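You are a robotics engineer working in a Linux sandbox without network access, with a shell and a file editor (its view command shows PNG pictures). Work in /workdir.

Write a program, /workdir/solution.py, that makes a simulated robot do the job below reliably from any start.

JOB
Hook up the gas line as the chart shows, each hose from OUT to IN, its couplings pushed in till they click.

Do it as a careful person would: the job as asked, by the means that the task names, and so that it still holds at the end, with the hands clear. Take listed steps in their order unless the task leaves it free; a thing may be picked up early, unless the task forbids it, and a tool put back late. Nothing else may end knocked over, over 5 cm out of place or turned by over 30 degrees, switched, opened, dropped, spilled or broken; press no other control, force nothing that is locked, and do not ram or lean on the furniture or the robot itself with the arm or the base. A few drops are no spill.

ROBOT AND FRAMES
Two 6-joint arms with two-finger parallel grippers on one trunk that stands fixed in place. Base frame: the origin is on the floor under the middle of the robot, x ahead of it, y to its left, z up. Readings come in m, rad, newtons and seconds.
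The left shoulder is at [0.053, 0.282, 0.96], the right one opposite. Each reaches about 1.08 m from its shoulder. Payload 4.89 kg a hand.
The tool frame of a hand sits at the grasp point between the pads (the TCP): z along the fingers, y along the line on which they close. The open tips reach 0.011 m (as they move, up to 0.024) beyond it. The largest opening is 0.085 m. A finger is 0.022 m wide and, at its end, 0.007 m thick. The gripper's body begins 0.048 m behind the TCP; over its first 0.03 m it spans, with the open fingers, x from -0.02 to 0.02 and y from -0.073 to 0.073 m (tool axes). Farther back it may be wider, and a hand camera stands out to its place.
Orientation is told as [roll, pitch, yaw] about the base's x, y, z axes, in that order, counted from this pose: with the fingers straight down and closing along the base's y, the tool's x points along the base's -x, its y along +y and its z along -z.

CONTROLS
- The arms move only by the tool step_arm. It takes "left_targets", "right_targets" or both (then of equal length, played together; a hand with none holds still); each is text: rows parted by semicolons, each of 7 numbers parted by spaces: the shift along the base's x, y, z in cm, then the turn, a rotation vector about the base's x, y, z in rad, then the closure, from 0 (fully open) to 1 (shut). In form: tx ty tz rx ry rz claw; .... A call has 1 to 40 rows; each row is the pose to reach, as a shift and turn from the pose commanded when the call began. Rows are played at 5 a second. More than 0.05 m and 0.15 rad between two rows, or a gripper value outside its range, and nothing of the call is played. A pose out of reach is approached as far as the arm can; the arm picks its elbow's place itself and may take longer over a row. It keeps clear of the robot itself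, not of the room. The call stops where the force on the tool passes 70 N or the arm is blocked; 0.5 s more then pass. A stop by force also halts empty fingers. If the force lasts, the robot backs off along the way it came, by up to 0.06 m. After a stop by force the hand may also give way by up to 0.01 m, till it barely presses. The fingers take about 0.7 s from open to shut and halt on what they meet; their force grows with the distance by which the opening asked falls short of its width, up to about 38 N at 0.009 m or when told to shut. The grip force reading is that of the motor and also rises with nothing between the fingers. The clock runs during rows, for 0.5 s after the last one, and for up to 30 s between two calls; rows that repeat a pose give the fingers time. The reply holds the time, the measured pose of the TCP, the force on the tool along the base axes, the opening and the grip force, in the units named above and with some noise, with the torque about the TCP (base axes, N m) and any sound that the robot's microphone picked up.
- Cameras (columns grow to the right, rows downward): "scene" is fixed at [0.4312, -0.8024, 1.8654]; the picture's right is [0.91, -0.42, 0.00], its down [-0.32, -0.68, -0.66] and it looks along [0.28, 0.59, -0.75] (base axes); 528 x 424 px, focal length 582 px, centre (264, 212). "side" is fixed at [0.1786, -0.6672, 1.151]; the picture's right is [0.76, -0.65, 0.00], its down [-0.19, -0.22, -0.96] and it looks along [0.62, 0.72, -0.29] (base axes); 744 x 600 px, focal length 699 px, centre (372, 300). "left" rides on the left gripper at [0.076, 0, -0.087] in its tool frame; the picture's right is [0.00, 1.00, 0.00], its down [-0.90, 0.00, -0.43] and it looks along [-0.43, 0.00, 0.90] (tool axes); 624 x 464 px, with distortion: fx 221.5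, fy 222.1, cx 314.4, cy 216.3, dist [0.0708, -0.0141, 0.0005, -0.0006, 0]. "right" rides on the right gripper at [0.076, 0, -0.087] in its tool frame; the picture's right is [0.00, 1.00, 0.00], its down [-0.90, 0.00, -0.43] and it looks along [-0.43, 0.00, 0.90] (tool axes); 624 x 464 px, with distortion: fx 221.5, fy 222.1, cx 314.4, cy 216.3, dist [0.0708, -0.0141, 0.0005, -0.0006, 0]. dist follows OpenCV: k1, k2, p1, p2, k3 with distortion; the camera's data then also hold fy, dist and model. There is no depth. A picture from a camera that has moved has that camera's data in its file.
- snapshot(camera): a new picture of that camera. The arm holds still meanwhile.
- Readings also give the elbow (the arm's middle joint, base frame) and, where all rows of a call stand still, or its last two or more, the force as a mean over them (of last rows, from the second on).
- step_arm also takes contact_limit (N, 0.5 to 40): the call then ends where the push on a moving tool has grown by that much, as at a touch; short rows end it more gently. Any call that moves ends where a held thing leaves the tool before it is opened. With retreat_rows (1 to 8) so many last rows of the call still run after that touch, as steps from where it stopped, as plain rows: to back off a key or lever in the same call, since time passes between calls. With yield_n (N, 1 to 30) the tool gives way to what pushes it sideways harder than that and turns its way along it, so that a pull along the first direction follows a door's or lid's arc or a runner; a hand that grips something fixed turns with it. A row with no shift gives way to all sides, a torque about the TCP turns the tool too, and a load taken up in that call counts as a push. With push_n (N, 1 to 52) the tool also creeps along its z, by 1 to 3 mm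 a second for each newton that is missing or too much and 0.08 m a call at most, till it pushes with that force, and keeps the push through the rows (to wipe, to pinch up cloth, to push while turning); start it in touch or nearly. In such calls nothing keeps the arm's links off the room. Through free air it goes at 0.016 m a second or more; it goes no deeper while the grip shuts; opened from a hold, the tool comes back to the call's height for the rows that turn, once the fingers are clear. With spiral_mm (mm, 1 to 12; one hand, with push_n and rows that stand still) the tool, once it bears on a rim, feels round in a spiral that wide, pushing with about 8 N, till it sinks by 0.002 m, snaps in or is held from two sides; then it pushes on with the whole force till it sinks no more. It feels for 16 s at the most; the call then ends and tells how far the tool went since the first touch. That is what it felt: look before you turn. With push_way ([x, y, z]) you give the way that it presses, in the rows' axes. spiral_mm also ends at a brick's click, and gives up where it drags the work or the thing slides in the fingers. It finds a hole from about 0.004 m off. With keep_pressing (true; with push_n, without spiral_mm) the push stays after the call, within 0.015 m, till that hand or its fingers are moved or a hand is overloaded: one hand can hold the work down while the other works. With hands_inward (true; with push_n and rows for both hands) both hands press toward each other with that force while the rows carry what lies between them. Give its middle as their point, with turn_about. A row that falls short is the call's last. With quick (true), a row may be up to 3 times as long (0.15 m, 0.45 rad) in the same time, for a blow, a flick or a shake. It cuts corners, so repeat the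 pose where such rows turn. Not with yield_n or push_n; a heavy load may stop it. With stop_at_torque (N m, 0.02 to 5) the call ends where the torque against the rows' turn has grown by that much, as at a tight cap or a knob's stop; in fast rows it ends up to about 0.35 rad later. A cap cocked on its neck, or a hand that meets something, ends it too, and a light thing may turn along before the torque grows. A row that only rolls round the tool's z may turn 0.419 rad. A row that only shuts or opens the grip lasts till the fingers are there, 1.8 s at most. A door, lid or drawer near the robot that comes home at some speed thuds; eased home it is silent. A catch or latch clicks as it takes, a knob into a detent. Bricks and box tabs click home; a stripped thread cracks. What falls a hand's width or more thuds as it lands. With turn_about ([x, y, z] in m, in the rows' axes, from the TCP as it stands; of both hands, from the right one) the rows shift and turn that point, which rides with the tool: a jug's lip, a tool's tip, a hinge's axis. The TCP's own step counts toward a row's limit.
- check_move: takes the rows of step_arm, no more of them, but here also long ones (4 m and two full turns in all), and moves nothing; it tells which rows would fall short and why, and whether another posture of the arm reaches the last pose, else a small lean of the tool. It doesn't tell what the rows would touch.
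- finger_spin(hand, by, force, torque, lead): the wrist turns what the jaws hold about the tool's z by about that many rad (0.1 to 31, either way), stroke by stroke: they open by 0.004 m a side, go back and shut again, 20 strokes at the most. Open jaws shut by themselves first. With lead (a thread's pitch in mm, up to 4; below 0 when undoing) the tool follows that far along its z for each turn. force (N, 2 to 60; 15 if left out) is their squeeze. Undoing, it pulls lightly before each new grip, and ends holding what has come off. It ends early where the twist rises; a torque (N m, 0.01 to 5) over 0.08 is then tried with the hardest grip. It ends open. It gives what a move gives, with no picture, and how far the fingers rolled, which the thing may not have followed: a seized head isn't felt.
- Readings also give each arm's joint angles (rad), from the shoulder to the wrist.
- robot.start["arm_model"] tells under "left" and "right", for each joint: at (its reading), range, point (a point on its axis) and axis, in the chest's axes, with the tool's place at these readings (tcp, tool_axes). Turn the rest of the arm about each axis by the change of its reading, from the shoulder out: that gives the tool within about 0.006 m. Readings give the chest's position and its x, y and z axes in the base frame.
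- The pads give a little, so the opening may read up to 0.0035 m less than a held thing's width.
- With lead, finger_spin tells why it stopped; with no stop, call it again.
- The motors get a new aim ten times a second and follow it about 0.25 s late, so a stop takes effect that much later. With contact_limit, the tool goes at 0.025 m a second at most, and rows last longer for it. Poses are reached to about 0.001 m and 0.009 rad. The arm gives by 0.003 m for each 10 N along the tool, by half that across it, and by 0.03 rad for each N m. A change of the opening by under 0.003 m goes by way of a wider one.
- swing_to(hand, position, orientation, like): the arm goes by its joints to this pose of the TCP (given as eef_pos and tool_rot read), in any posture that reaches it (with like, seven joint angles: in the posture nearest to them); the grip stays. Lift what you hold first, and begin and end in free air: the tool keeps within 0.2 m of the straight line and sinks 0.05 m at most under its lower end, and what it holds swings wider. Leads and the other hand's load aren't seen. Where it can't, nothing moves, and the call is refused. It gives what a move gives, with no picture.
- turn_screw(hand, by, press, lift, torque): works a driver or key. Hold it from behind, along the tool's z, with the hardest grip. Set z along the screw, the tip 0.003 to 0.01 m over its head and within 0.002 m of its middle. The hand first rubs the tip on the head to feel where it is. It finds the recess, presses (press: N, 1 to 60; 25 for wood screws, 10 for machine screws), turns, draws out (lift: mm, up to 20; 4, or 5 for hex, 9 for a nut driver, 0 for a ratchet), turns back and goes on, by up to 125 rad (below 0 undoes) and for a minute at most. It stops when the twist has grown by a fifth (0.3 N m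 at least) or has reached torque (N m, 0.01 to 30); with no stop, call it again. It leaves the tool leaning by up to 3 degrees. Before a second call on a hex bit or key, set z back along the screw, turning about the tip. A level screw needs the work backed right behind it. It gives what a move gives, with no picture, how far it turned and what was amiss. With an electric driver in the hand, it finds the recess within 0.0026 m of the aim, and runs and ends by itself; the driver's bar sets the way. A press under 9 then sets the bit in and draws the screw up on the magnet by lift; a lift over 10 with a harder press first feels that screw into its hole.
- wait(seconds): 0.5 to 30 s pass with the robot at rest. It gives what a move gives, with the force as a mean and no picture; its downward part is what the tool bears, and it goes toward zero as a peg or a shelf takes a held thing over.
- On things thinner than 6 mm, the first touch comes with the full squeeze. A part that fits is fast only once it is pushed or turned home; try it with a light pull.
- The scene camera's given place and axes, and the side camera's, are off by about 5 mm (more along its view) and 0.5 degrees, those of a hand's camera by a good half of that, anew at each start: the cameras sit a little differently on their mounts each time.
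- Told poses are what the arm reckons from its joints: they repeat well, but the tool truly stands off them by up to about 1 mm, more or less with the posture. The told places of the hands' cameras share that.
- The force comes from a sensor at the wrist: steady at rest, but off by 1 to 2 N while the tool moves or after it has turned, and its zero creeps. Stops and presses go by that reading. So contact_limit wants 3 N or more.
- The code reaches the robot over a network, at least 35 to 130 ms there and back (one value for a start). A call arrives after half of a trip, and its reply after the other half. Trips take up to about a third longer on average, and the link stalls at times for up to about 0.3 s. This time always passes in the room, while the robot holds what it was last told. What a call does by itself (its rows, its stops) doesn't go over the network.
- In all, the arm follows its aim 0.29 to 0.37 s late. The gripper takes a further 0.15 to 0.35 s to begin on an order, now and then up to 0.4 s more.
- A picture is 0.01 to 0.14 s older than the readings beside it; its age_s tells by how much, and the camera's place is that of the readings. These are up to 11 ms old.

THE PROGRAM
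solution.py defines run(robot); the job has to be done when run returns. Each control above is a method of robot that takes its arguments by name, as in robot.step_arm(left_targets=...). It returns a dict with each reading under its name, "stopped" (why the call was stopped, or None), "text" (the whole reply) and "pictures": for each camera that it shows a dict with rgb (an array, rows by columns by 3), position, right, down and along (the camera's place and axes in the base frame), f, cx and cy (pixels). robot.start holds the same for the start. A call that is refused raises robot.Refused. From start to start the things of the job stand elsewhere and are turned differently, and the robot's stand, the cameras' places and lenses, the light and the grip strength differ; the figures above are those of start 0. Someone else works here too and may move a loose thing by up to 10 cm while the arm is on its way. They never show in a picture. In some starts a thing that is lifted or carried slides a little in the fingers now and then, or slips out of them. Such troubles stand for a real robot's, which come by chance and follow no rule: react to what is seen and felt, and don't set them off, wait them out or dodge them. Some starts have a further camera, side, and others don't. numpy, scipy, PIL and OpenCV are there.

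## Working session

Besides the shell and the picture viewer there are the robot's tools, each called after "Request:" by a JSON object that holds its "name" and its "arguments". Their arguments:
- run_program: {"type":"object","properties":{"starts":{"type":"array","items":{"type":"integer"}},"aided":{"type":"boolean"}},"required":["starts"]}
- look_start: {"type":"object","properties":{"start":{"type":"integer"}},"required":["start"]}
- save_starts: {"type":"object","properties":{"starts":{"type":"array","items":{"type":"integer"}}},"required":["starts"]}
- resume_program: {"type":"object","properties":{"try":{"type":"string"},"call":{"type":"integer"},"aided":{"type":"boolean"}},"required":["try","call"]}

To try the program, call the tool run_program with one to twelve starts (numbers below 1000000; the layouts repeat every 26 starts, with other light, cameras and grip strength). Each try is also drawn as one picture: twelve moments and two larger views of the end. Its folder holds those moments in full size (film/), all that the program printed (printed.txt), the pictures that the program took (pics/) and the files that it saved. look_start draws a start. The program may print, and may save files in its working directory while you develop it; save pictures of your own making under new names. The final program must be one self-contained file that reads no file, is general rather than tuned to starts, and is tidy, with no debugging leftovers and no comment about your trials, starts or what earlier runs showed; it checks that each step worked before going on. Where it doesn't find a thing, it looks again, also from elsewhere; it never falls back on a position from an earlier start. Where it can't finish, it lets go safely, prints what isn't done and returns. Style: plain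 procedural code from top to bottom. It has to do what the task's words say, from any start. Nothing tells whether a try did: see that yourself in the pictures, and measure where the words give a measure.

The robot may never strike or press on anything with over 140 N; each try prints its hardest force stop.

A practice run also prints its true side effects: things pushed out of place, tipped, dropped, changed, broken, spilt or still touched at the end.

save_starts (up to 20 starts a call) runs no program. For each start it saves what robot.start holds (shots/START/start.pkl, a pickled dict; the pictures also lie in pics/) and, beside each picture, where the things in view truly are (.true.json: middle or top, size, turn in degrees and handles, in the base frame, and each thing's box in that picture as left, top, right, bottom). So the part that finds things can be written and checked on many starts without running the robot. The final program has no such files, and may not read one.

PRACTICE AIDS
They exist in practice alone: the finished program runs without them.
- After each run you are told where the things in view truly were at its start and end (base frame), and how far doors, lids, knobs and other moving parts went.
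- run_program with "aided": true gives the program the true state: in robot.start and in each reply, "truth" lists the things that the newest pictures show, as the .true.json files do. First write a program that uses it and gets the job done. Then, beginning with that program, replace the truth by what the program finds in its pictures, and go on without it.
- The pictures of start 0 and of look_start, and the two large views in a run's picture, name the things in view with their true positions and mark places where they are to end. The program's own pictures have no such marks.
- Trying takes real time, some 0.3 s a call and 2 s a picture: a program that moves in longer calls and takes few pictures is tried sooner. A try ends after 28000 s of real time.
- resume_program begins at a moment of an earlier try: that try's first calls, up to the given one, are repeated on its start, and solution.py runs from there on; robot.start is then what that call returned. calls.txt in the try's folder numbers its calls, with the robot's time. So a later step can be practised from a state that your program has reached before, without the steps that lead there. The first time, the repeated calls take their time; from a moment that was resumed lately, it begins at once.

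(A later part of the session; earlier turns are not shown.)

```bash
cd /workdir; ls; ls src dev runs v; cat src/10_head.py src/20_cam.py
```

```text
dev
pics
runs
shots
solution.py
src
start0
v
dev:
ba0.py
base.py
cam.py
e1.py
e2.py
e3.py
e4.py
e5.py
load.py
mont.py
t2.py
t3.py
t_hose.py
t_ports.py

runs:
003_start0
004_start0
005_start0
006_start0
007_start0
008_start1
008_start14
008_start18
008_start22
008_start23
008_start24
008_start5
008_start7

src:
10_head.py
20_cam.py
30_ports.py
40_hoses.py

v:
a.png
b.png
scene_0.png
scene_18.png
scene_9.png
side_0.png
side_18.png
side_9.png
"""Hook up the gas line: read the chart, then plug each hose into the OUT and IN ports that it shows.

Lengths are in metres and in the base frame. A coupling is told by its tail (where the tube enters it)
and its axis (toward the nose).
"""
import itertools

import cv2
import numpy as np
from scipy.optimize import least_squares
from scipy.spatial.transform import Rotation

HANDS = ("left", "right")
SIDE = {"left": 1.0, "right": -1.0}
UP = np.array([0.0, 0.0, 1.0])

# Hose and coupling; places on a coupling are counted from its tail.
TUBE_LENGTH, TUBE_RADIUS = 0.40, 0.003
SLEEVE_FROM, SLEEVE_TO, NOSE_TIP, SLEEVE_RADIUS = 0.008, 0.038, 0.052, 0.008
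GRIP_AT = 0.020

# Units and their ports.
RING_RADIUS, BORE_RADIUS, PORT_HEIGHT = 0.012, 0.004, 0.042
UNIT_WIDTH, UNIT_DEPTH, UNIT_HEIGHT, VESSEL_TOP = 0.088, 0.10, 0.071, 0.19

# Tracing: cell size of the search volume, step along the tube, the tube's bend at rest, the worst cost accepted.
CELL = np.array([0.002, 0.002, 0.004])
TRACE_STEP, BEND_RADIUS, WORST_TRACE = 0.01, 0.048, 45.0


# ---------------------------------------------------------------- geometry and cameras

def unit(v):
    v = np.asarray(v, float)
    return v / np.maximum(np.linalg.norm(v, axis=-1, keepdims=True), 1e-12)


def heading(yaw, pitch=0.0):
    """The unit vector with this bearing and rise."""
    yaw, pitch = np.broadcast_arrays(yaw, pitch)
    return np.stack([np.cos(yaw) * np.cos(pitch), np.sin(yaw) * np.cos(pitch), np.sin(pitch)], -1)


def bearing(v):
    return np.arctan2(v[..., 1], v[..., 0])


def wrap(angle):
    return (angle + np.pi) % (2 * np.pi) - np.pi


def mounted(view, mount):
    """The view with its camera shifted and turned (in its own axes) by the mounting error."""
    axes = np.array([view["right"], view["down"], view["along"]], float)
    return dict(view, place=view["position"] + mount[:3] @ axes,
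                axes=Rotation.from_rotvec(mount[3:]).as_matrix() @ axes)


def project(view, points):
    """Pixel columns and rows of points; far off the picture for what the lens can't show."""
    local = (np.asarray(points) - view["place"]) @ view["axes"].T
    depth = np.maximum(local[..., 2], 1e-6)
    x, y = local[..., 0] / depth, local[..., 1] / depth
    k1, k2, p1, p2, k3 = view.get("dist", np.zeros(5))
    r2 = np.minimum(x * x + y * y, 4.0)
    gain = 1 + r2 * (k1 + r2 * (k2 + r2 * k3))
    u = view["cx"] + view["f"] * (x * gain + 2 * p1 * x * y + p2 * (r2 + 2 * x * x))
    v = view["cy"] + view.get("fy", view["f"]) * (y * gain + p1 * (r2 + 2 * y * y) + 2 * p2 * x * y)
    return np.where(r2 < 3.6, u, -99.0), np.where(r2 < 3.6, v, -99.0)


def rays(view, pixels):
    lens = np.array([[view["f"], 0, view["cx"]], [0, view.get("fy", view["f"]), view["cy"]], [0, 0, 1.0]])
    flat = cv2.undistortPoints(np.asarray(pixels, float).reshape(-1, 1, 2), lens,
                               np.asarray(view.get("dist", np.zeros(5)), float)).reshape(-1, 2)
    return unit(np.c_[flat, np.ones(len(flat))] @ view["axes"])


def sample(view, image, points, outside=0.0):
    """Values of an image of this view at the places where the points show."""
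    u, v = project(view, points)
    count, width = u.size, 4096
    maps = np.zeros((2, -(-count // width) * width), np.float32)
    maps[0, :count], maps[1, :count] = u.ravel(), v.ravel()
    values = cv2.remap(image, maps[0].reshape(-1, width), maps[1].reshape(-1, width), cv2.INTER_LINEAR,
                       borderValue=(outside,) * 4)
    return values.reshape((-1,) + image.shape[2:])[:count].reshape(u.shape + image.shape[2:])


def grid(centre, across, upward, half_width, half_height, step):
    """Points of an upright patch, laid out like a picture of it."""
    columns = np.arange(-round(half_width / step), round(half_width / step) + 1) * step
    rows = np.arange(round(half_height / step), -round(half_height / step) - 1, -1) * step
    return centre + columns[None, :, None] * across + rows[:, None, None] * upward


def meet(origins, directions):
    """The point nearest to all these rays."""
    normals = [np.eye(3) - np.outer(d, d) for d in directions]
    return np.linalg.solve(sum(normals), sum(n @ o for n, o in zip(normals, origins)))


def peaks(score, reach, least):
    """Rows and columns of the local maxima, best first."""
    top = cv2.dilate(score, np.ones((2 * reach + 1,) * 2, np.uint8))
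    found = np.argwhere((score >= top) & (score > least))
    return found[np.argsort(-score[tuple(found.T)])]


def make_view(picture, hand, mount):
    """A hand camera's picture, balanced so that the room's grey is 1, with its true pose and feature maps."""
    view = mounted(dict(picture, hand=hand), mount)
    rgb = picture["rgb"].astype(np.float32) + 4
    tint = rgb[:220] / rgb[:220].sum(2, keepdims=True)
    rgb /= 3 * np.median(tint.reshape(-1, 3), 0) * np.median(rgb[:220])
    outline = np.array([(0, 135), (55, 135), (55, 12), (135, 12), (185, 75), (330, 100), (330, 260), (0, 260)])
    zone = np.zeros(rgb.shape[:2], np.uint8)
    for side in (1, -1):
        cv2.fillPoly(zone, [np.int32(outline * [side, 1] + [view["cx"], view["cy"]])], 1)
    dark = cv2.morphologyEx(np.uint8(cv2.blur(rgb.max(2), (3, 3)) < 0.45) & zone, cv2.MORPH_OPEN, np.ones((5, 5)))
    fingers = cv2.dilate(dark, cv2.getStructuringElement(cv2.MORPH_ELLIPSE, (21, 21)))
    red, green, blue = np.moveaxis(cv2.GaussianBlur(rgb, (0, 0), 0.5), 2, 0)
    hue = (red - green) / np.maximum(red - blue, 1e-3)
    amber = np.clip(((red - blue) / (red + green + blue) - 0.04) / 0.27, 0, 1) * np.clip((0.29 - abs(hue - 0.56)) / 0.1, 0, 1)
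    view.update(rgb=rgb, hidden=fingers.astype(np.float32), amber=amber,
                pale=np.log(np.minimum(np.minimum(red, green), 1.1 * blue)))
    return view
```

```bash
cd /workdir; cat src/30_ports.py
```

```text
# ---------------------------------------------------------------- ports, units and the chart

def ring_match(view, points, step):
    """How much each place of a patch looks like a port: a grey ring round a dark bore, on paint."""
    half = round(0.015 / step)
    radius = np.hypot(*np.mgrid[-half:half + 1, -half:half + 1]) * step
    soft = max(step, 0.0015)
    ring = np.clip((RING_RADIUS - radius) / soft + 0.5, 0, 1) * np.clip((radius - BORE_RADIUS) / soft + 0.5, 0, 1)
    grey = sample(view, view["rgb"].min(2), points)
    grey[::2] += 0.03  # a ripple, so that blank patches match nothing
    return np.pad(cv2.matchTemplate(grey, ring.astype(np.float32), cv2.TM_CCOEFF_NORMED), half)


def find_rings(view):
    """Pixels of the row of ports in a view from the front, from left to right."""
    best, best_score = np.zeros((0, 3)), 0.0
    for distance in 0.2 * 1.06 ** np.arange(22):
        centre = view["place"] + distance * np.array([1.0, 0.0, -0.6])
        points = grid(centre, np.array([0.0, -1.0, 0.0]), UP, 1.6 * distance, 0.55 * distance, 0.002)
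        score = ring_match(view, points, 0.002)
        found = peaks(score, 19, 0.63)[:16]
        places, scores = points[tuple(found.T)], score[tuple(found.T)]
        for a, b in itertools.combinations(places, 2):
            line = unit(b - a)
            in_row = np.linalg.norm(np.cross(places - a, line), axis=1) < 0.005
            total = np.sum(scores[in_row] - 0.5)
            if abs(line[2]) < 0.25 and total > best_score:
                best, best_score = places[in_row], total
    return np.stack(project(view, best[np.argsort(-best[:, 1])]), -1)


def refine_ring(view, place, across, reach):
    """The pixel of the port that lies within reach of this place, or None."""
    points = grid(place, across, UP, 0.016 + reach, 0.016 + reach, 0.0005)
    score = ring_match(view, points, 0.0005)
    row, column = np.unravel_index(np.argmax(score), score.shape)
    around = grid(points[row, column], across, UP, 0.014, 0.014, 0.002)
    if score[row, column] < 0.65 or sample(view, view["hidden"], around, 1.0).max() > 0:
        return None
    return np.array(project(view, points[row, column]))


def row_axes(places):
    """The level directions into the units and along their row, to the right."""
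    across = np.linalg.svd(places[:, :2] - places[:, :2].mean(0))[2][0]
    across = np.r_[across, 0.0] * -np.sign(across[1])
    return np.cross(UP, across), across


def adjust(views, sightings, places):
    """Fit the ports and both hand cameras' mounts to the sightings (view, port, pixel)."""
    count = len(places)

    def unpack(x):
        return dict(zip(HANDS, x[:12].reshape(2, 6))), x[12:12 + 3 * count].reshape(-1, 3), x[12 + 3 * count:].reshape(-1, 3)

    def misfit(x):
        mounts, ports, slack = unpack(x)
        seen = [mounted(view, mounts[view["hand"]]) for view in views]
        pixels = [np.stack(project(view, ports + shift), -1) for view, shift in zip(seen, slack)]
        off = ports - ports.mean(0)
        return np.concatenate([np.ravel([pixels[v][k] - pixel for v, k, pixel in sightings]) / 0.35,
                               (x[:12].reshape(2, 6) / [0.003, 0.003, 0.006, 0.005, 0.005, 0.005]).ravel(),
                               slack.ravel() / 0.0004, off[:, 2] / 0.0005, off @ row_axes(ports)[0] / 0.001])

    start = np.concatenate([np.zeros(12), places.ravel(), np.zeros(3 * len(views))])
    fit = least_squares(misfit, start, loss="soft_l1", f_scale=2.0, x_scale=0.001)
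    mounts, ports, _ = unpack(fit.x)
    return mounts, ports, 0.35 * np.sqrt(np.mean(fit.fun[:2 * len(sightings)] ** 2))


def first_ports(views):
    """Rough places of the ports from a pair of front views, or None if these disagree."""
    rings = [find_rings(view) for view in views]
    if len(rings[0]) != len(rings[1]) or len(rings[0]) < 2 or len(rings[0]) % 2:
        return None
    origins = [view["place"] for view in views]
    places = np.array([meet(origins, pair) for pair in zip(*[rays(v, r) for v, r in zip(views, rings)])])
    off = places - places.mean(0)
    if np.abs(off[:, 2]).max() > 0.012 or np.abs(off @ row_axes(places)[0]).max() > 0.015:
        return None
    return places


def calibrate(views, places):
    """Exact ports, camera mounts and the fit's error in pixels; the first two views are the front pair."""
    mounts = {hand: np.zeros(6) for hand in HANDS}
    for used, reach in ((2, 0.010), (len(views), 0.014), (len(views), 0.005)):
        across = row_axes(places)[1]
        sightings = [(v, k, refine_ring(mounted(view, mounts[view["hand"]]), place, across, reach))
                     for v, view in enumerate(views[:used]) for k, place in enumerate(places)
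                     if unit(place - view["place"]) @ np.cross(UP, across) > 0.45]
        sightings = [s for s in sightings if s[2] is not None]
        if len(sightings) < len(places):
            return mounts, places, np.inf
        mounts, places, error = adjust(views[:used], sightings, places)
    return mounts, places, error


def read_units(views, places):
    """The units from left to right: their paint, and which of their ports is labelled IN and which OUT."""
    inward, across = row_axes(places)
    units = []
    for k, place in enumerate(places):
        face = grid(place + 0.006 * UP, across, UP, 0.018, 0.021, 0.001)
        clear = [v for v in views if sample(v, v["hidden"], face, 1.0).max() == 0]
        if not clear:
            return None
        view = max(clear, key=lambda v: (unit(place - v["place"]) @ inward) ** 2 / np.linalg.norm(place - v["place"]))
        patch = sample(view, view["rgb"], face)
        paint = np.median(patch[14:].reshape(-1, 3), 0)
        ink = np.linalg.norm(patch[:12] - paint, axis=2).mean(0)
        label = "OUT" if min(ink[3:7].mean(), ink[-7:-3].mean()) > 0.45 * ink[11:-11].mean() else "IN"
        if k == 0 or np.linalg.norm(place - places[k - 1]) > 0.65 * UNIT_WIDTH:
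            units.append({"paint": paint})
        if label in units[-1]:
            return None
        units[-1][label] = k
    return units


def find_tiles(view, units, places):
    """For each unit, the pixel of the tile with its paint on the chart; None if there's no such row."""
    rgb = cv2.GaussianBlur(view["rgb"], (0, 0), 0.6)
    paints = np.array([u["paint"] for u in units])
    tint = (rgb / rgb.sum(2, keepdims=True))[:, :, None] - paints / paints.sum(1, keepdims=True)
    nearest = np.linalg.norm(tint, axis=3).argmin(2)
    paper = cv2.dilate(rgb.min(2), np.ones((31, 31)))
    inked = (rgb.min(2) < 0.62 * paper) & (view["hidden"] == 0)
    over_units = unit(places.mean(0) + 0.13 * UP - view["place"])[2]
    choices = []
    for k in range(len(units)):
        density = cv2.blur(np.float32(inked & (nearest == k)), (13, 13))
        _, _, stats, centres = cv2.connectedComponentsWithStats(np.uint8(density > 0.3))
        choices.append([(c, np.sqrt(area)) for (_, _, w, h, area), c in zip(stats[1:], centres[1:])
                        if area > 120 and 0.5 < w / h < 2 and rays(view, c)[0, 2] > over_units])
    best, best_flaw = None, 0.5
    for tiles in itertools.product(*choices):
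        pixels, sizes = np.array([t[0] for t in tiles]), np.array([t[1] for t in tiles])
        steps = np.diff(pixels[np.argsort(pixels[:, 0])], axis=0)
        flaw = np.abs(steps - steps.mean(0)).max() / np.linalg.norm(steps.mean(0)) + sizes.std() / sizes.mean()
        if flaw < best_flaw:
            best, best_flaw = pixels, flaw
    return best


def read_chart(views, units, places):
    """The links (OUT port, IN port) in the chart's order, and the places of its tiles; None if unclear."""
    pixels = [find_tiles(view, units, places) for view in views]
    if any(p is None for p in pixels):
        return None
    bundles = [rays(view, p) for view, p in zip(views, pixels)]
    orders = [list(np.argsort(-bearing(bundle))) for bundle in bundles]
    chain = [units[k] for k in orders[0]]
    links = [(a.get("OUT"), b.get("IN")) for a, b in zip(chain, chain[1:])]
    if orders[0] != orders[1] or {p for link in links for p in link} != set(range(len(places))):
        return None
    return links, np.array([meet([view["place"] for view in views], pair) for pair in zip(*bundles)])
```

```bash
cd /workdir; cat src/40_hoses.py; cat dev/load.py dev/t_hose.py dev/base.py
```

```text
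# ---------------------------------------------------------------- couplings and hoses

def in_sight(rig, view, points):
    """Which points the view shows, hidden by neither the fingers nor the units."""
    seen = sample(view, view["hidden"], points, 1.0) < 0.5
    local, eye = to_rig(rig, points), to_rig(rig, view["place"])
    for depth in (0.004, 0.05, UNIT_DEPTH):
        share = (depth - eye[0]) / np.maximum(local[..., 0] - eye[0], 1e-6)
        y, z = [eye[i] + share * (local[..., i] - eye[i]) for i in (1, 2)]
        seen &= ~((local[..., 0] > depth) & (y > rig["ends"][0]) & (y < rig["ends"][1]) & (z < UNIT_HEIGHT))
    return seen


def to_rig(rig, points):
    """Coordinates from the foot of the units' fronts: into them, to the left, up."""
    return (np.asarray(points) - rig["origin"]) @ rig["axes"].T


def from_rig(rig, local):
    return rig["origin"] + np.asarray(local) @ rig["axes"]


def coupling_score(rig, views, tails, axes, gap):
    """How well couplings at these poses fit the views, 0 to 1; edges are probed a gap to either side."""
    total, weights = np.zeros(len(tails)), np.full(len(tails), 1e-6)
    for view in views:
        offset = tails + GRIP_AT * axes - view["place"]
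        ray = unit(offset)
        flank = unit(np.cross(axes, ray))
        facing = np.cross(axes, flank)

        def probe(name, along, beside=0.0, toward=0.0):
            along, beside, toward = [np.ravel(a)[None, :, None] for a in np.broadcast_arrays(along, beside, toward)]
            return sample(view, view[name], tails[:, None] + along * axes[:, None] + beside * flank[:, None]
                          + toward * facing[:, None])

        def step(inner, outer):
            return np.tanh((inner - outer) / 0.2).mean(1)

        body = np.linspace(SLEEVE_FROM + 0.004, SLEEVE_TO - 0.004, 5)
        sides = [step(probe("pale", body, s * (SLEEVE_RADIUS - gap)), probe("pale", body, s * (SLEEVE_RADIUS + gap)))
                 for s in (1, -1)]
        rim = ([-0.006, -0.0045, 0.0045, 0.006], [0.0053, 0.0066, 0.0066, 0.0053])
        ends = [step(probe("pale", at - s * gap, *rim), probe("pale", at + s * gap, *rim))
                for at, s in ((SLEEVE_FROM, -1), (SLEEVE_TO, 1))]
        behind = [-0.003, -0.006, -0.010]
        beside_tube = np.maximum(*[probe("amber", behind, s * 0.0045).mean(1) for s in (1, -1)])
        tube = probe("amber", behind).mean(1) * (1 - 0.3 * beside_tube)
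        cut = probe("amber", -gap, 0, TUBE_RADIUS)[:, 0] - probe("amber", gap, 0, TUBE_RADIUS)[:, 0]
        terms = np.clip([sides[0], sides[1], 0.5 * (np.maximum(*ends) + np.mean(ends, 0)), tube, cut], 0, 1)
        bare = 1 - probe("amber", body).mean(1)
        seen = in_sight(rig, view, tails) & in_sight(rig, view, tails + SLEEVE_TO * axes)
        weight = seen / np.sum(offset ** 2, 1)
        total += weight * bare * np.prod(0.03 + terms, 0) ** 0.4
        weights += weight
    return total / weights


def fit_coupling(rig, views, tail, axis, spread, gaps=(0.003, 0.003, 0.002, 0.002, 0.0015, 0.0015)):
    """The pose near a guess that fits best, favouring one that lies flat on the bench."""
    lying = rig["origin"][2] + SLEEVE_RADIUS
    best = np.r_[tail + GRIP_AT * axis, bearing(axis), np.arcsin(axis[2])]
    spread = np.array(spread, float)
    random = np.random.default_rng(0)
    for gap in gaps:
        poses = best + np.vstack([np.zeros(5), random.normal(size=(500, 5))]) * spread
        if spread[2] > 0:
            flat = poses[1::3]
            ray = unit(best[:3] - min(views, key=lambda v: np.linalg.norm(best[:3] - v["place"]))["place"])
            flat[:, :2] += (lying - best[2]) * ray[:2] / min(ray[2], -0.3) * (len(views) == 1)
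            flat[:, 2], flat[:, 4] = lying, 0.0
            poses[:, 2] = np.maximum(poses[:, 2], lying + 0.014 * np.abs(np.sin(poses[:, 4])))
        axes = heading(poses[:, 3], poses[:, 4])
        scores = coupling_score(rig, views, poses[:, :3] - GRIP_AT * axes, axes, gap)
        raised = np.minimum(poses[:, 2] - lying, 0.02) / 0.02 + np.abs(poses[:, 4])
        pick = np.argmax(scores * (1 - 0.08 * raised * (spread[2] > 0)))
        best, spread = poses[pick], spread * 0.6
    axis = heading(best[3], best[4])
    tail = best[:3] - GRIP_AT * axis
    return {"tail": tail, "axis": axis, "score": coupling_score(rig, views, tail[None], axis[None], 0.003)[0]}


def amber_volume(rig, views):
    """For cells over the bench, how surely a tube runs through them; 0.3 where no view shows them."""
    corner, shape = np.array([-0.40, rig["ends"][0] - 0.42, TUBE_RADIUS]), np.array([340, 0, 22])
    shape[1] = (rig["ends"][1] + 0.42 - corner[1]) / CELL[1]
    points = from_rig(rig, corner + np.moveaxis(np.indices(shape), 0, -1) * CELL).astype(np.float32)
    logs, weights = np.zeros(shape, np.float32), np.zeros(shape, np.float32)
    for view in views:
        tube = cv2.GaussianBlur(view["amber"], (0, 0), 0.9)
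        tube /= np.maximum(cv2.dilate(tube, np.ones((7, 7))), 0.6)
        weight = in_sight(rig, view, points[:, :, :1]) & (sample(view, view["hidden"], points, 1.0) < 0.5)
        weight = weight / np.linalg.norm(points[:, :, :1] - view["place"], axis=-1).astype(np.float32)
        logs += weight * np.log(0.02 + sample(view, tube, points))
        weights += weight
    return {"corner": corner, "shown": weights > 0,
            "amber": np.where(weights > 0, np.exp(logs / np.maximum(weights, 1e-6)), 0.3).astype(np.float32)}


def amber_at(rig, volume, points):
    index = np.rint((to_rig(rig, points) - volume["corner"]) / CELL).astype(int)
    index[..., 2] = np.maximum(index[..., 2], 0)
    inside = np.all((index >= 0) & (index < volume["amber"].shape), -1)
    return np.where(inside, volume["amber"][tuple(np.moveaxis(index * inside[..., None], -1, 0))], 0.1)


def find_couplings(rig, views, volume):
    """Couplings where a tube ends in a pale sleeve, best first."""
    cells = np.argwhere((volume["amber"] > 0.45) & volume["shown"])
    cells = cells[np.isin(cells[:, 2], (1, 3, 5, 7, 9, 11))]
    places = from_rig(rig, volume["corner"] + cells * CELL)
    turns = np.array([heading(yaw, pitch) for yaw in np.arange(36) * np.pi / 18 for pitch in (0.0, -0.35, 0.25)])
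    kept = []
    for axis in turns:
        along = amber_at(rig, volume, places[:, None] + np.array([-0.005, -0.010, 0.006, 0.014, 0.024])[:, None] * axis)
        ending = along[:, :2].min(1) - along[:, 2:].mean(1)
        above = places[:, 2] + min(0, SLEEVE_TO * axis[2]) > rig["origin"][2] + 0.005
        kept += [np.r_[place + 0.001 * axis, axis] for place in places[(ending > 0.4) & above]]
    if not kept:
        return []
    tails, axes = np.hsplit(np.array(kept), 2)
    scores = coupling_score(rig, views, tails, axes, 0.003)
    found = []
    while scores.max() > 0.15 and len(found) < 3 * len(rig["ports"]):
        k = np.argmax(scores)
        found.append(fit_coupling(rig, views, tails[k], axes[k], [0.002, 0.002, 0.003, 0.1, 0.12]))
        for tail, axis in ((tails[k], axes[k]), (found[-1]["tail"], found[-1]["axis"])):
            scores[np.linalg.norm(tails + GRIP_AT * axes - tail - GRIP_AT * axis, axis=1) < 0.014] = 0
    couplings = []
    for one in sorted(found, key=lambda c: -c["score"]):
        if one["score"] > 0.25 and all(np.linalg.norm(grip_point(one) - grip_point(c)) > 0.014 for c in couplings):
            couplings.append(one)
    return couplings


def grip_point(coupling):
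    return coupling["tail"] + GRIP_AT * coupling["axis"]


def trace(rig, volume, end):
    """Follow the tube from a coupling's tail by a beam search; gives whole-length paths, their costs and bends."""
    floor = rig["origin"][2] + TUBE_RADIUS
    turns = np.array(list(itertools.product([-0.6, -0.42, -0.28, -0.18, -0.09, 0, 0.09, 0.18, 0.28, 0.42, 0.6],
                                            [-0.3, -0.1, 0, 0.1, 0.3])))
    count = round(TUBE_LENGTH / TRACE_STEP)
    paths, ways = np.tile(end["tail"], (2, 1, 1)), np.tile(-end["axis"], (2, 1))
    costs, bends = np.zeros(2), np.array([1.0, -1.0])
    for k in range(count):
        sideways = unit(np.cross(UP, ways))
        new_ways = unit(ways[:, None] + turns[:, :1] * sideways[:, None] + turns[:, 1:] * np.cross(ways, sideways)[:, None])
        places = paths[:, -1, None] + TUBE_LENGTH / count * new_ways
        places[..., 2] = np.maximum(places[..., 2], floor)
        new_ways = unit(places - paths[:, -1, None])
        amber = amber_at(rig, volume, places) * amber_at(rig, volume, (places + paths[:, -1, None]) / 2)
        at_rest = TRACE_STEP / BEND_RADIUS * (abs(k + 0.5 - count / 2) * TRACE_STEP < np.pi / 2 * BEND_RADIUS)
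        strain = (turns[:, 0] - at_rest * bends[:, None]) ** 2 + turns[:, 1] ** 2
        total = (costs[:, None] - 0.5 * np.log(amber) + 4.0 * strain + 3.0 * (places[..., 2] - floor)).ravel()
        order = np.argsort(total)[:8000]
        parent, child = np.divmod(order, len(turns))
        state = np.c_[places[parent, child] / [0.004, 0.004, 0.006], bearing(new_ways[parent, child]) / 0.25, bends[parent]]
        first = np.sort(np.unique(np.int64(np.rint(state)) @ 1000 ** np.arange(5), return_index=True)[1])[:600]
        parent, child = parent[first], child[first]
        paths = np.concatenate([paths[parent], places[parent, child][:, None]], 1)
        ways, costs, bends = new_ways[parent, child], total[order[first]], bends[parent]
    return paths, costs, bends


def find_hoses(rig, volume, ends):
    """Pair the couplings by their tubes. Each hose has its ends (one, if the other wasn't found) and its path."""
    traces = [trace(rig, volume, end) for end in ends]
    joins = {}
    for (i, (paths, costs, bends)), (j, end) in itertools.product(enumerate(traces), enumerate(ends)):
        miss = paths[:, -1] - end["tail"]
        along = miss @ end["axis"]
        aside = np.linalg.norm((miss - along[:, None] * end["axis"]) * [1, 1, 0.5], axis=1)
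        askew = np.linalg.norm(unit(paths[:, -1] - paths[:, -2]) - end["axis"], axis=1)
        total = costs + (along / 0.012) ** 2 + (aside / 0.006) ** 2 + 3 * askew ** 2
        k = np.argmin(total)
        joins[i, j] = (total[k], paths[k], bends[k])
    pairs = {}
    for i, j in itertools.combinations(range(len(ends)), 2):
        a, b = (i, j) if joins[i, j][0] < joins[j, i][0] else (j, i)
        cost = joins[a, b][0] + min(joins[b, a][0] - joins[a, b][0], 6.0) / 2
        if cost < WORST_TRACE:
            pairs[i, j] = {"ends": [ends[a], ends[b]], "path": joins[a, b][1], "bend": joins[a, b][2],
                           "cost": cost + 6 * (1.6 - ends[i]["score"] - ends[j]["score"])}
    plans = [chosen for n in range(len(rig["links"]) + 1) for chosen in itertools.combinations(pairs, n)
             if len(set(sum(chosen, ()))) == 2 * n]
    worth = np.array([sum(WORST_TRACE + 10 - pairs[p]["cost"] for p in chosen) for chosen in plans])
    chosen = plans[np.argmax(worth)]
    hoses = []
    for pair in chosen:
        rivals = [w for w, plan in zip(worth, plans) if pair not in plan]
        hoses.append(dict(pairs[pair], margin=worth.max() - max(rivals)))
    for i in set(range(len(ends))) - set(sum(chosen, ())):
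        paths, costs, bends = traces[i]
        hoses.append({"ends": [ends[i]], "path": paths[0], "bend": bends[0], "cost": costs[0], "margin": 0.0})
    return hoses

import glob, pickle, sys, time, numpy as np, cv2
from PIL import Image
np.set_printoptions(precision=4, suppress=True, linewidth=160)
SRC=''.join(open(f).read() for f in sorted(glob.glob('/workdir/src/*.py')))
open('/tmp/sol_src.py','w').write(SRC)
exec(compile(SRC,'/tmp/sol_src.py','exec'))
def mkrig(Q):
    inward,across=row_axes(Q); o=Q.mean(0)-PORT_HEIGHT*UP
    rig={'origin':o,'axes':np.array([inward,-across,UP]),'ports':Q,'links':[(0,3),(4,1),(2,6),(7,5)]}
    y=to_rig(rig,Q)[:,1]; rig['ends']=(y.min()-0.02,y.max()+0.044)
    return rig
COL=[(255,0,0),(0,200,0),(0,80,255),(255,0,255),(0,220,220),(255,255,0),(0,0,0),(255,255,255)]*3
def draw(view,hoses,sc=1.5):
    im=np.clip(view['rgb']*140,0,255).astype('u1'); im=cv2.resize(im,None,fx=sc,fy=sc)
    def px(P): return np.int32((np.stack(project(view,P),-1)+0.5)*sc)
    for h,c in zip(hoses,COL):
        for p in px(h['path']): cv2.circle(im,tuple(p.tolist()),1,c,-1)
        for e in h['ends']:
            a,b=px(np.array([e['tail'],e['tail']+NOSE_TIP*e['axis']])); cv2.line(im,tuple(a.tolist()),tuple(b.tolist()),c,1)
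    return im
exec(open('dev/load.py').read())
out=[]
for d in sorted(glob.glob('runs/008_*')):
    L=pickle.load(open(d+'/log.pkl','rb')); m,Q=pickle.load(open(d+'/cal.pkl','rb')); rig=mkrig(Q)
    views=[make_view(r['pictures'][h],h,m[h]) for tag,h,r,last in L[6:]]
    T={tuple(t['centre']):t for l in L for t in l[2]['truth'] if t['name']=='hose coupling'}
    t0=time.time(); vol=amber_volume(rig,views); t1=time.time(); cs=find_couplings(rig,views,vol); t2=time.time(); H=find_hoses(rig,vol,cs); t3=time.time()
    print(d,'%.1f %.1f %.1f'%(t1-t0,t2-t1,t3-t2),[(len(h['ends']),round(h['cost'].item(),1),round(float(h['margin']),1),round(float((h['path'][-1]-h['ends'][-1]['tail'])@h['ends'][-1]['axis'])*1000)) for h in H])
    s=''
    for c in cs:
        ctr=c['tail']+0.026*c['axis']; k=min(T,key=lambda k:np.linalg.norm(ctr-k))
        s+=' [%.2f %s %d %d]'%(c['score'],np.round((ctr-k)*1000).astype(int).tolist(),np.degrees(wrap(bearing(c['axis'])-np.radians(T[k]['yaw']+90))),np.degrees(np.arcsin(c['axis'][2])))
    print('  ',s.replace(', ',','))
    out.append(np.hstack([draw(v,H,1.2)[60:400] for v in views[::-1]]))
Image.fromarray(np.vstack(out[:5])).save('v/a.png');Image.fromarray(np.vstack(out[5:])).save('v/b.png')
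import numpy as np, cv2, pickle
from scipy.spatial.transform import Rotation as Rot

R0 = np.diag([-1.0, 1.0, -1.0])
def tool_R(yaw, lean):
    return Rot.from_euler('z', yaw).as_matrix() @ Rot.from_euler('y', -lean).as_matrix() @ R0
def pose(r, h):
    return np.array(r[h + '_eef_pos']), Rot.from_euler('xyz', r[h + '_tool_rot']).as_matrix() @ R0
class S: pass
def go(robot, h, p, R, claw, step=0.04, hold=1, **kw):
    p0, Ra = S.cmd[h]
    d = np.array(p) - p0
    rv = Rot.from_matrix(R @ Ra.T).as_rotvec()
    n = int(max(1, np.ceil(np.linalg.norm(d) / step), np.ceil(np.linalg.norm(rv) / 0.13)))
    rows = [list(d * 100 * k / n) + list(rv * k / n) + [claw] for k in list(range(1, n + 1)) + [n] * hold]
    r = robot.step_arm(**{h + '_targets': ';'.join(' '.join('%.5f' % v for v in row) for row in rows)}, **kw)
    S.cmd[h] = (np.array(p), R); S.last = r
    if r['stopped']:
        S.cmd[h] = pose(r, h)
    return r
def init(robot):
    S.cmd = {h: pose(robot.start, h) for h in ('left', 'right')}
    S.log = []
def snap(robot, cam, tag=''):
    r = robot.snapshot(camera=cam)
    S.log.append((tag, cam, r))
    return r
def dump():
    pickle.dump(S.log, open('log.pkl', 'wb'))
def go2(robot, goals, step=0.048):
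    parts = {}
    n = 1
    for h, (p, R, claw) in goals.items():
        p0, Ra = pose(S.last, h)
        d = np.array(p) - p0; rv = Rot.from_matrix(R @ Ra.T).as_rotvec()
        n = int(max(n, np.ceil(np.linalg.norm(d) / step), np.ceil(np.linalg.norm(rv) / 0.145)))
        parts[h] = d, rv, claw
    a = {h + '_targets': ';'.join(' '.join('%.5f' % v for v in list(d * 100 * k / n) + list(rv * k / n) + [claw]) for k in list(range(1, n + 1)) + [n]) for h, (d, rv, claw) in parts.items()}
    S.last = robot.step_arm(**a)
    if S.last['stopped']: print(S.last['stopped'])
    return S.last
def snap2(robot, tag):
    for h in ('left', 'right'):
        r = robot.snapshot(camera=h)
        S.log.append((tag, h, r, S.last))
```

View /workdir/v/a.png

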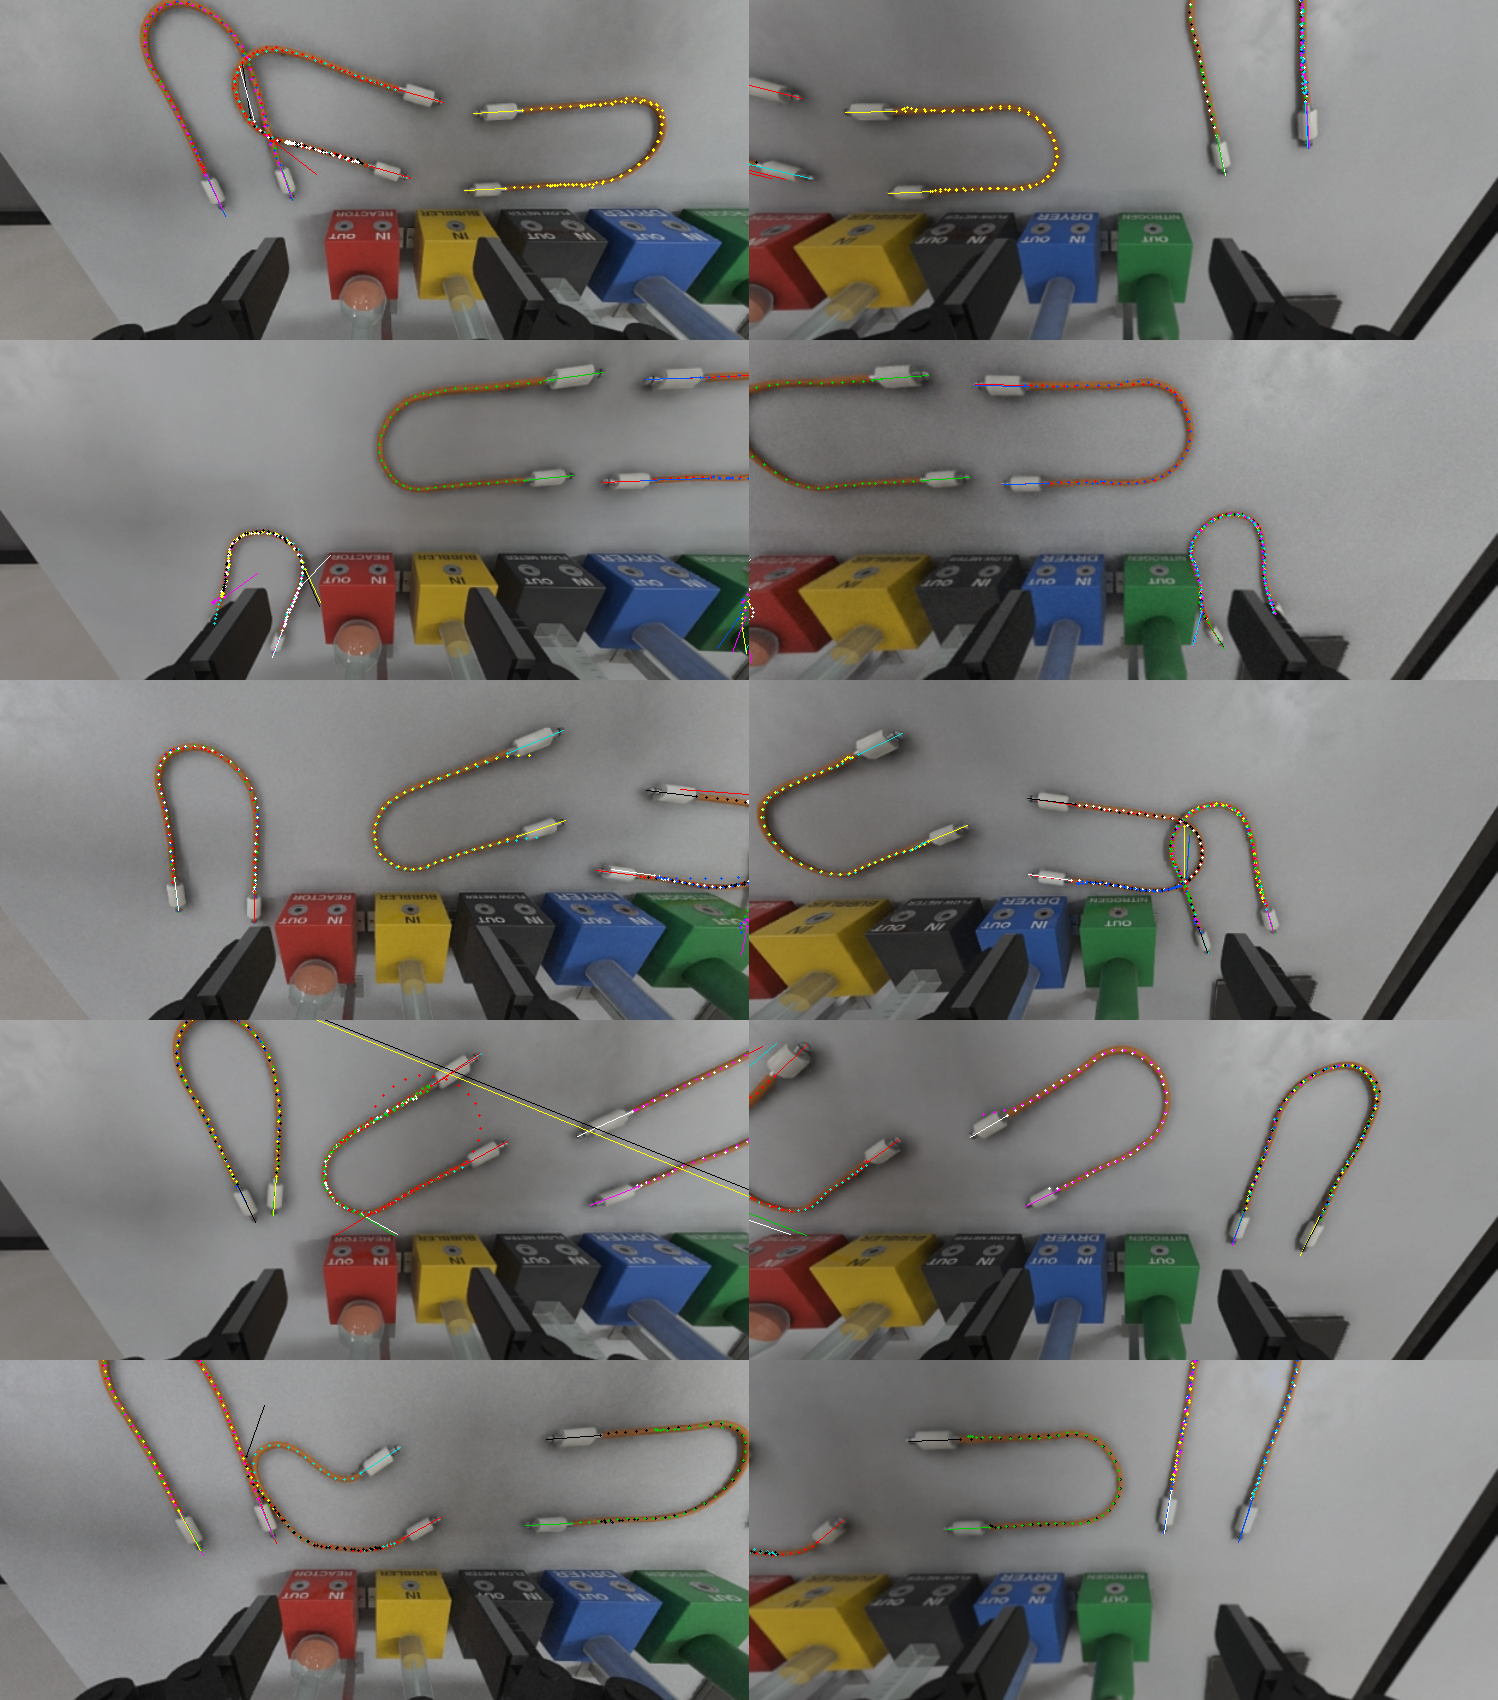

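View /workdir/start0/pics/000_scene.png

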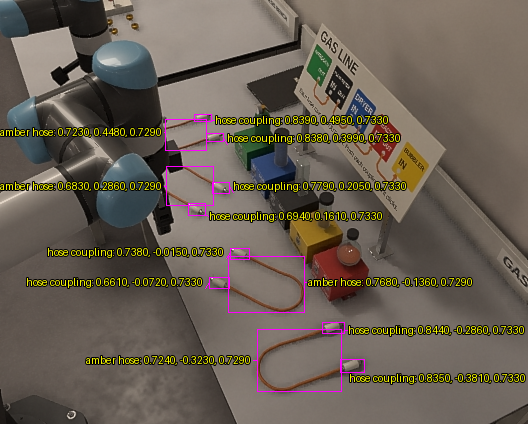

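```bash
cd /workdir; cat dev/e5.py; ls runs/005_start0/pics runs/007_start0/pics runs/004_start0/pics | head -70; cat dev/mont.py; tail -c 1500 runs/007_start0/printed.txt
```

```text
def run(robot):
    init(robot); S.last = robot.start
    go2(robot, {'left': ((0.63, 0.17, 1.03), tool_R(0, 1.08), 0), 'right': ((0.63, -0.15, 1.03), tool_R(0, 1.08), 0)})
    snap2(robot, 'front')
    go2(robot, {'left': ((0.76, 0.25, 0.86), tool_R(-0.4, 0.6), 0), 'right': ((0.76, -0.17, 0.86), tool_R(0.4, 0.6), 0)})
    snap2(robot, 'in')
    go2(robot, {'left': ((0.78, 0.20, 0.85), tool_R(0.45, 0.35), 0), 'right': ((0.78, -0.13, 0.85), tool_R(-0.45, 0.35), 0)})
    snap2(robot, 'out')
    go2(robot, {'left': ((0.76, 0.24, 0.96), tool_R(0, 0.05), 0), 'right': ((0.76, -0.16, 0.96), tool_R(0, 0.05), 0)})
    snap2(robot, 'top')
    dump()
runs/004_start0/pics:
000_left.json
000_left.png
000_right.json
000_right.png
000_scene.json
000_scene.png
000_side.json
000_side.png
003_left.json
003_left.png
006_left.json
006_left.png
008_left.json
008_left.png
010_left.json
010_left.png
013_left.json
013_left.png
015_left.json
015_left.png
017_left.json
017_left.png
018_side.json
018_side.png
025_left.json
025_left.png
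026_side.json
026_side.png

runs/005_start0/pics:
000_left.json
000_left.png
000_right.json
000_right.png
000_scene.json
000_scene.png
000_side.json
000_side.png
008_left.json
008_left.png
011_side.json
011_side.png
014_left.json
014_left.png
015_side.json
015_side.png
040_left.json
040_left.png
051_left.json
051_left.png
052_side.json
052_side.png
053_scene.json
053_scene.png

runs/007_start0/pics:
045_left.json
045_left.png
import sys
from PIL import Image, ImageDraw
# mont.py out cols scale files...
out,cols,sc=sys.argv[1],int(sys.argv[2]),float(sys.argv[3]); fs=sys.argv[4:]
ims=[Image.open(f).convert('RGB') for f in fs]
w,h=int(ims[0].size[0]*sc),int(ims[0].size[1]*sc)
W=Image.new('RGB',(w*cols,h*((len(ims)+cols-1)//cols)))
for k,im in enumerate(ims):
    im=im.resize((w,h),Image.LANCZOS); ImageDraw.Draw(im).text((3,3),fs[k].split('/')[-1],fill=(255,255,0)); W.paste(im,((k%cols)*w,(k//cols)*h))
W.save(out)
-0.0024, 0.0]', 'heard: snap', 'stopped in row 2 (left hand): it sank and bears again, or is held from two sides; the commanded pose is now the measured one']
pull 39.9 [0.8163, 0.281, 0.7871] F [0.6, 0.1, -0.3] w 0.0156 ['heard: pop']
at -5 -3 0 42.2 [0.8286, 0.2751, 0.7825] F [0.7, -0.1, 0.0] w 0.0156 []
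spiral 55.7 [0.8459, 0.2798, 0.7875] F [-2.0, 0.5, 0.9] w 0.0156 ['the left tool went since the first touch: [0.0136, 0.0051, 0.0049]', 'heard: snap', 'stopped in row 2 (left hand): it sank and bears again, or is held from two sides; the commanded pose is now the measured one']
pull 58.8 [0.8165, 0.2797, 0.7869] F [0.2, -0.2, -0.2] w 0.0156 ['heard: pop']
at 0 0 0.12 61.1 [0.8274, 0.2803, 0.7815] F [-0.5, 0.4, -0.2] w 0.0156 []
spiral 66.6 [0.8449, 0.2802, 0.7856] F [-1.7, -0.1, 0.2] w 0.0156 ['the left tool went since the first touch: [0.0109, -0.0002, 0.0043]', 'heard: snap', 'stopped in row 2 (left hand): it sank and bears again, or is held from two sides; the commanded pose is now the measured one']
pull 70.0 [0.8153, 0.2804, 0.785] F [0.3, -0.2, 0.5] w 0.0156 ['heard: pop']
at 2 0 -0.2 72.7 [0.8335, 0.2811, 0.7927] F [0.1, -0.1, 0.1] w 0.0156 []
spiral 79.9 [0.8467, 0.281, 0.7961] F [-2.4, -1.1, 0.0] w 0.0156 ['the left tool went since the first touch: [0.0069, 0.0004, 0.0031]', 'stopped in row 2 (left hand): it sank and bears again, or is held from two sides; the commanded pose is now the measured one']
pull 83.0 [0.8171, 0.2809, 0.7959] F [0.2, 0.4, 0.3] w 0.0156 []
```

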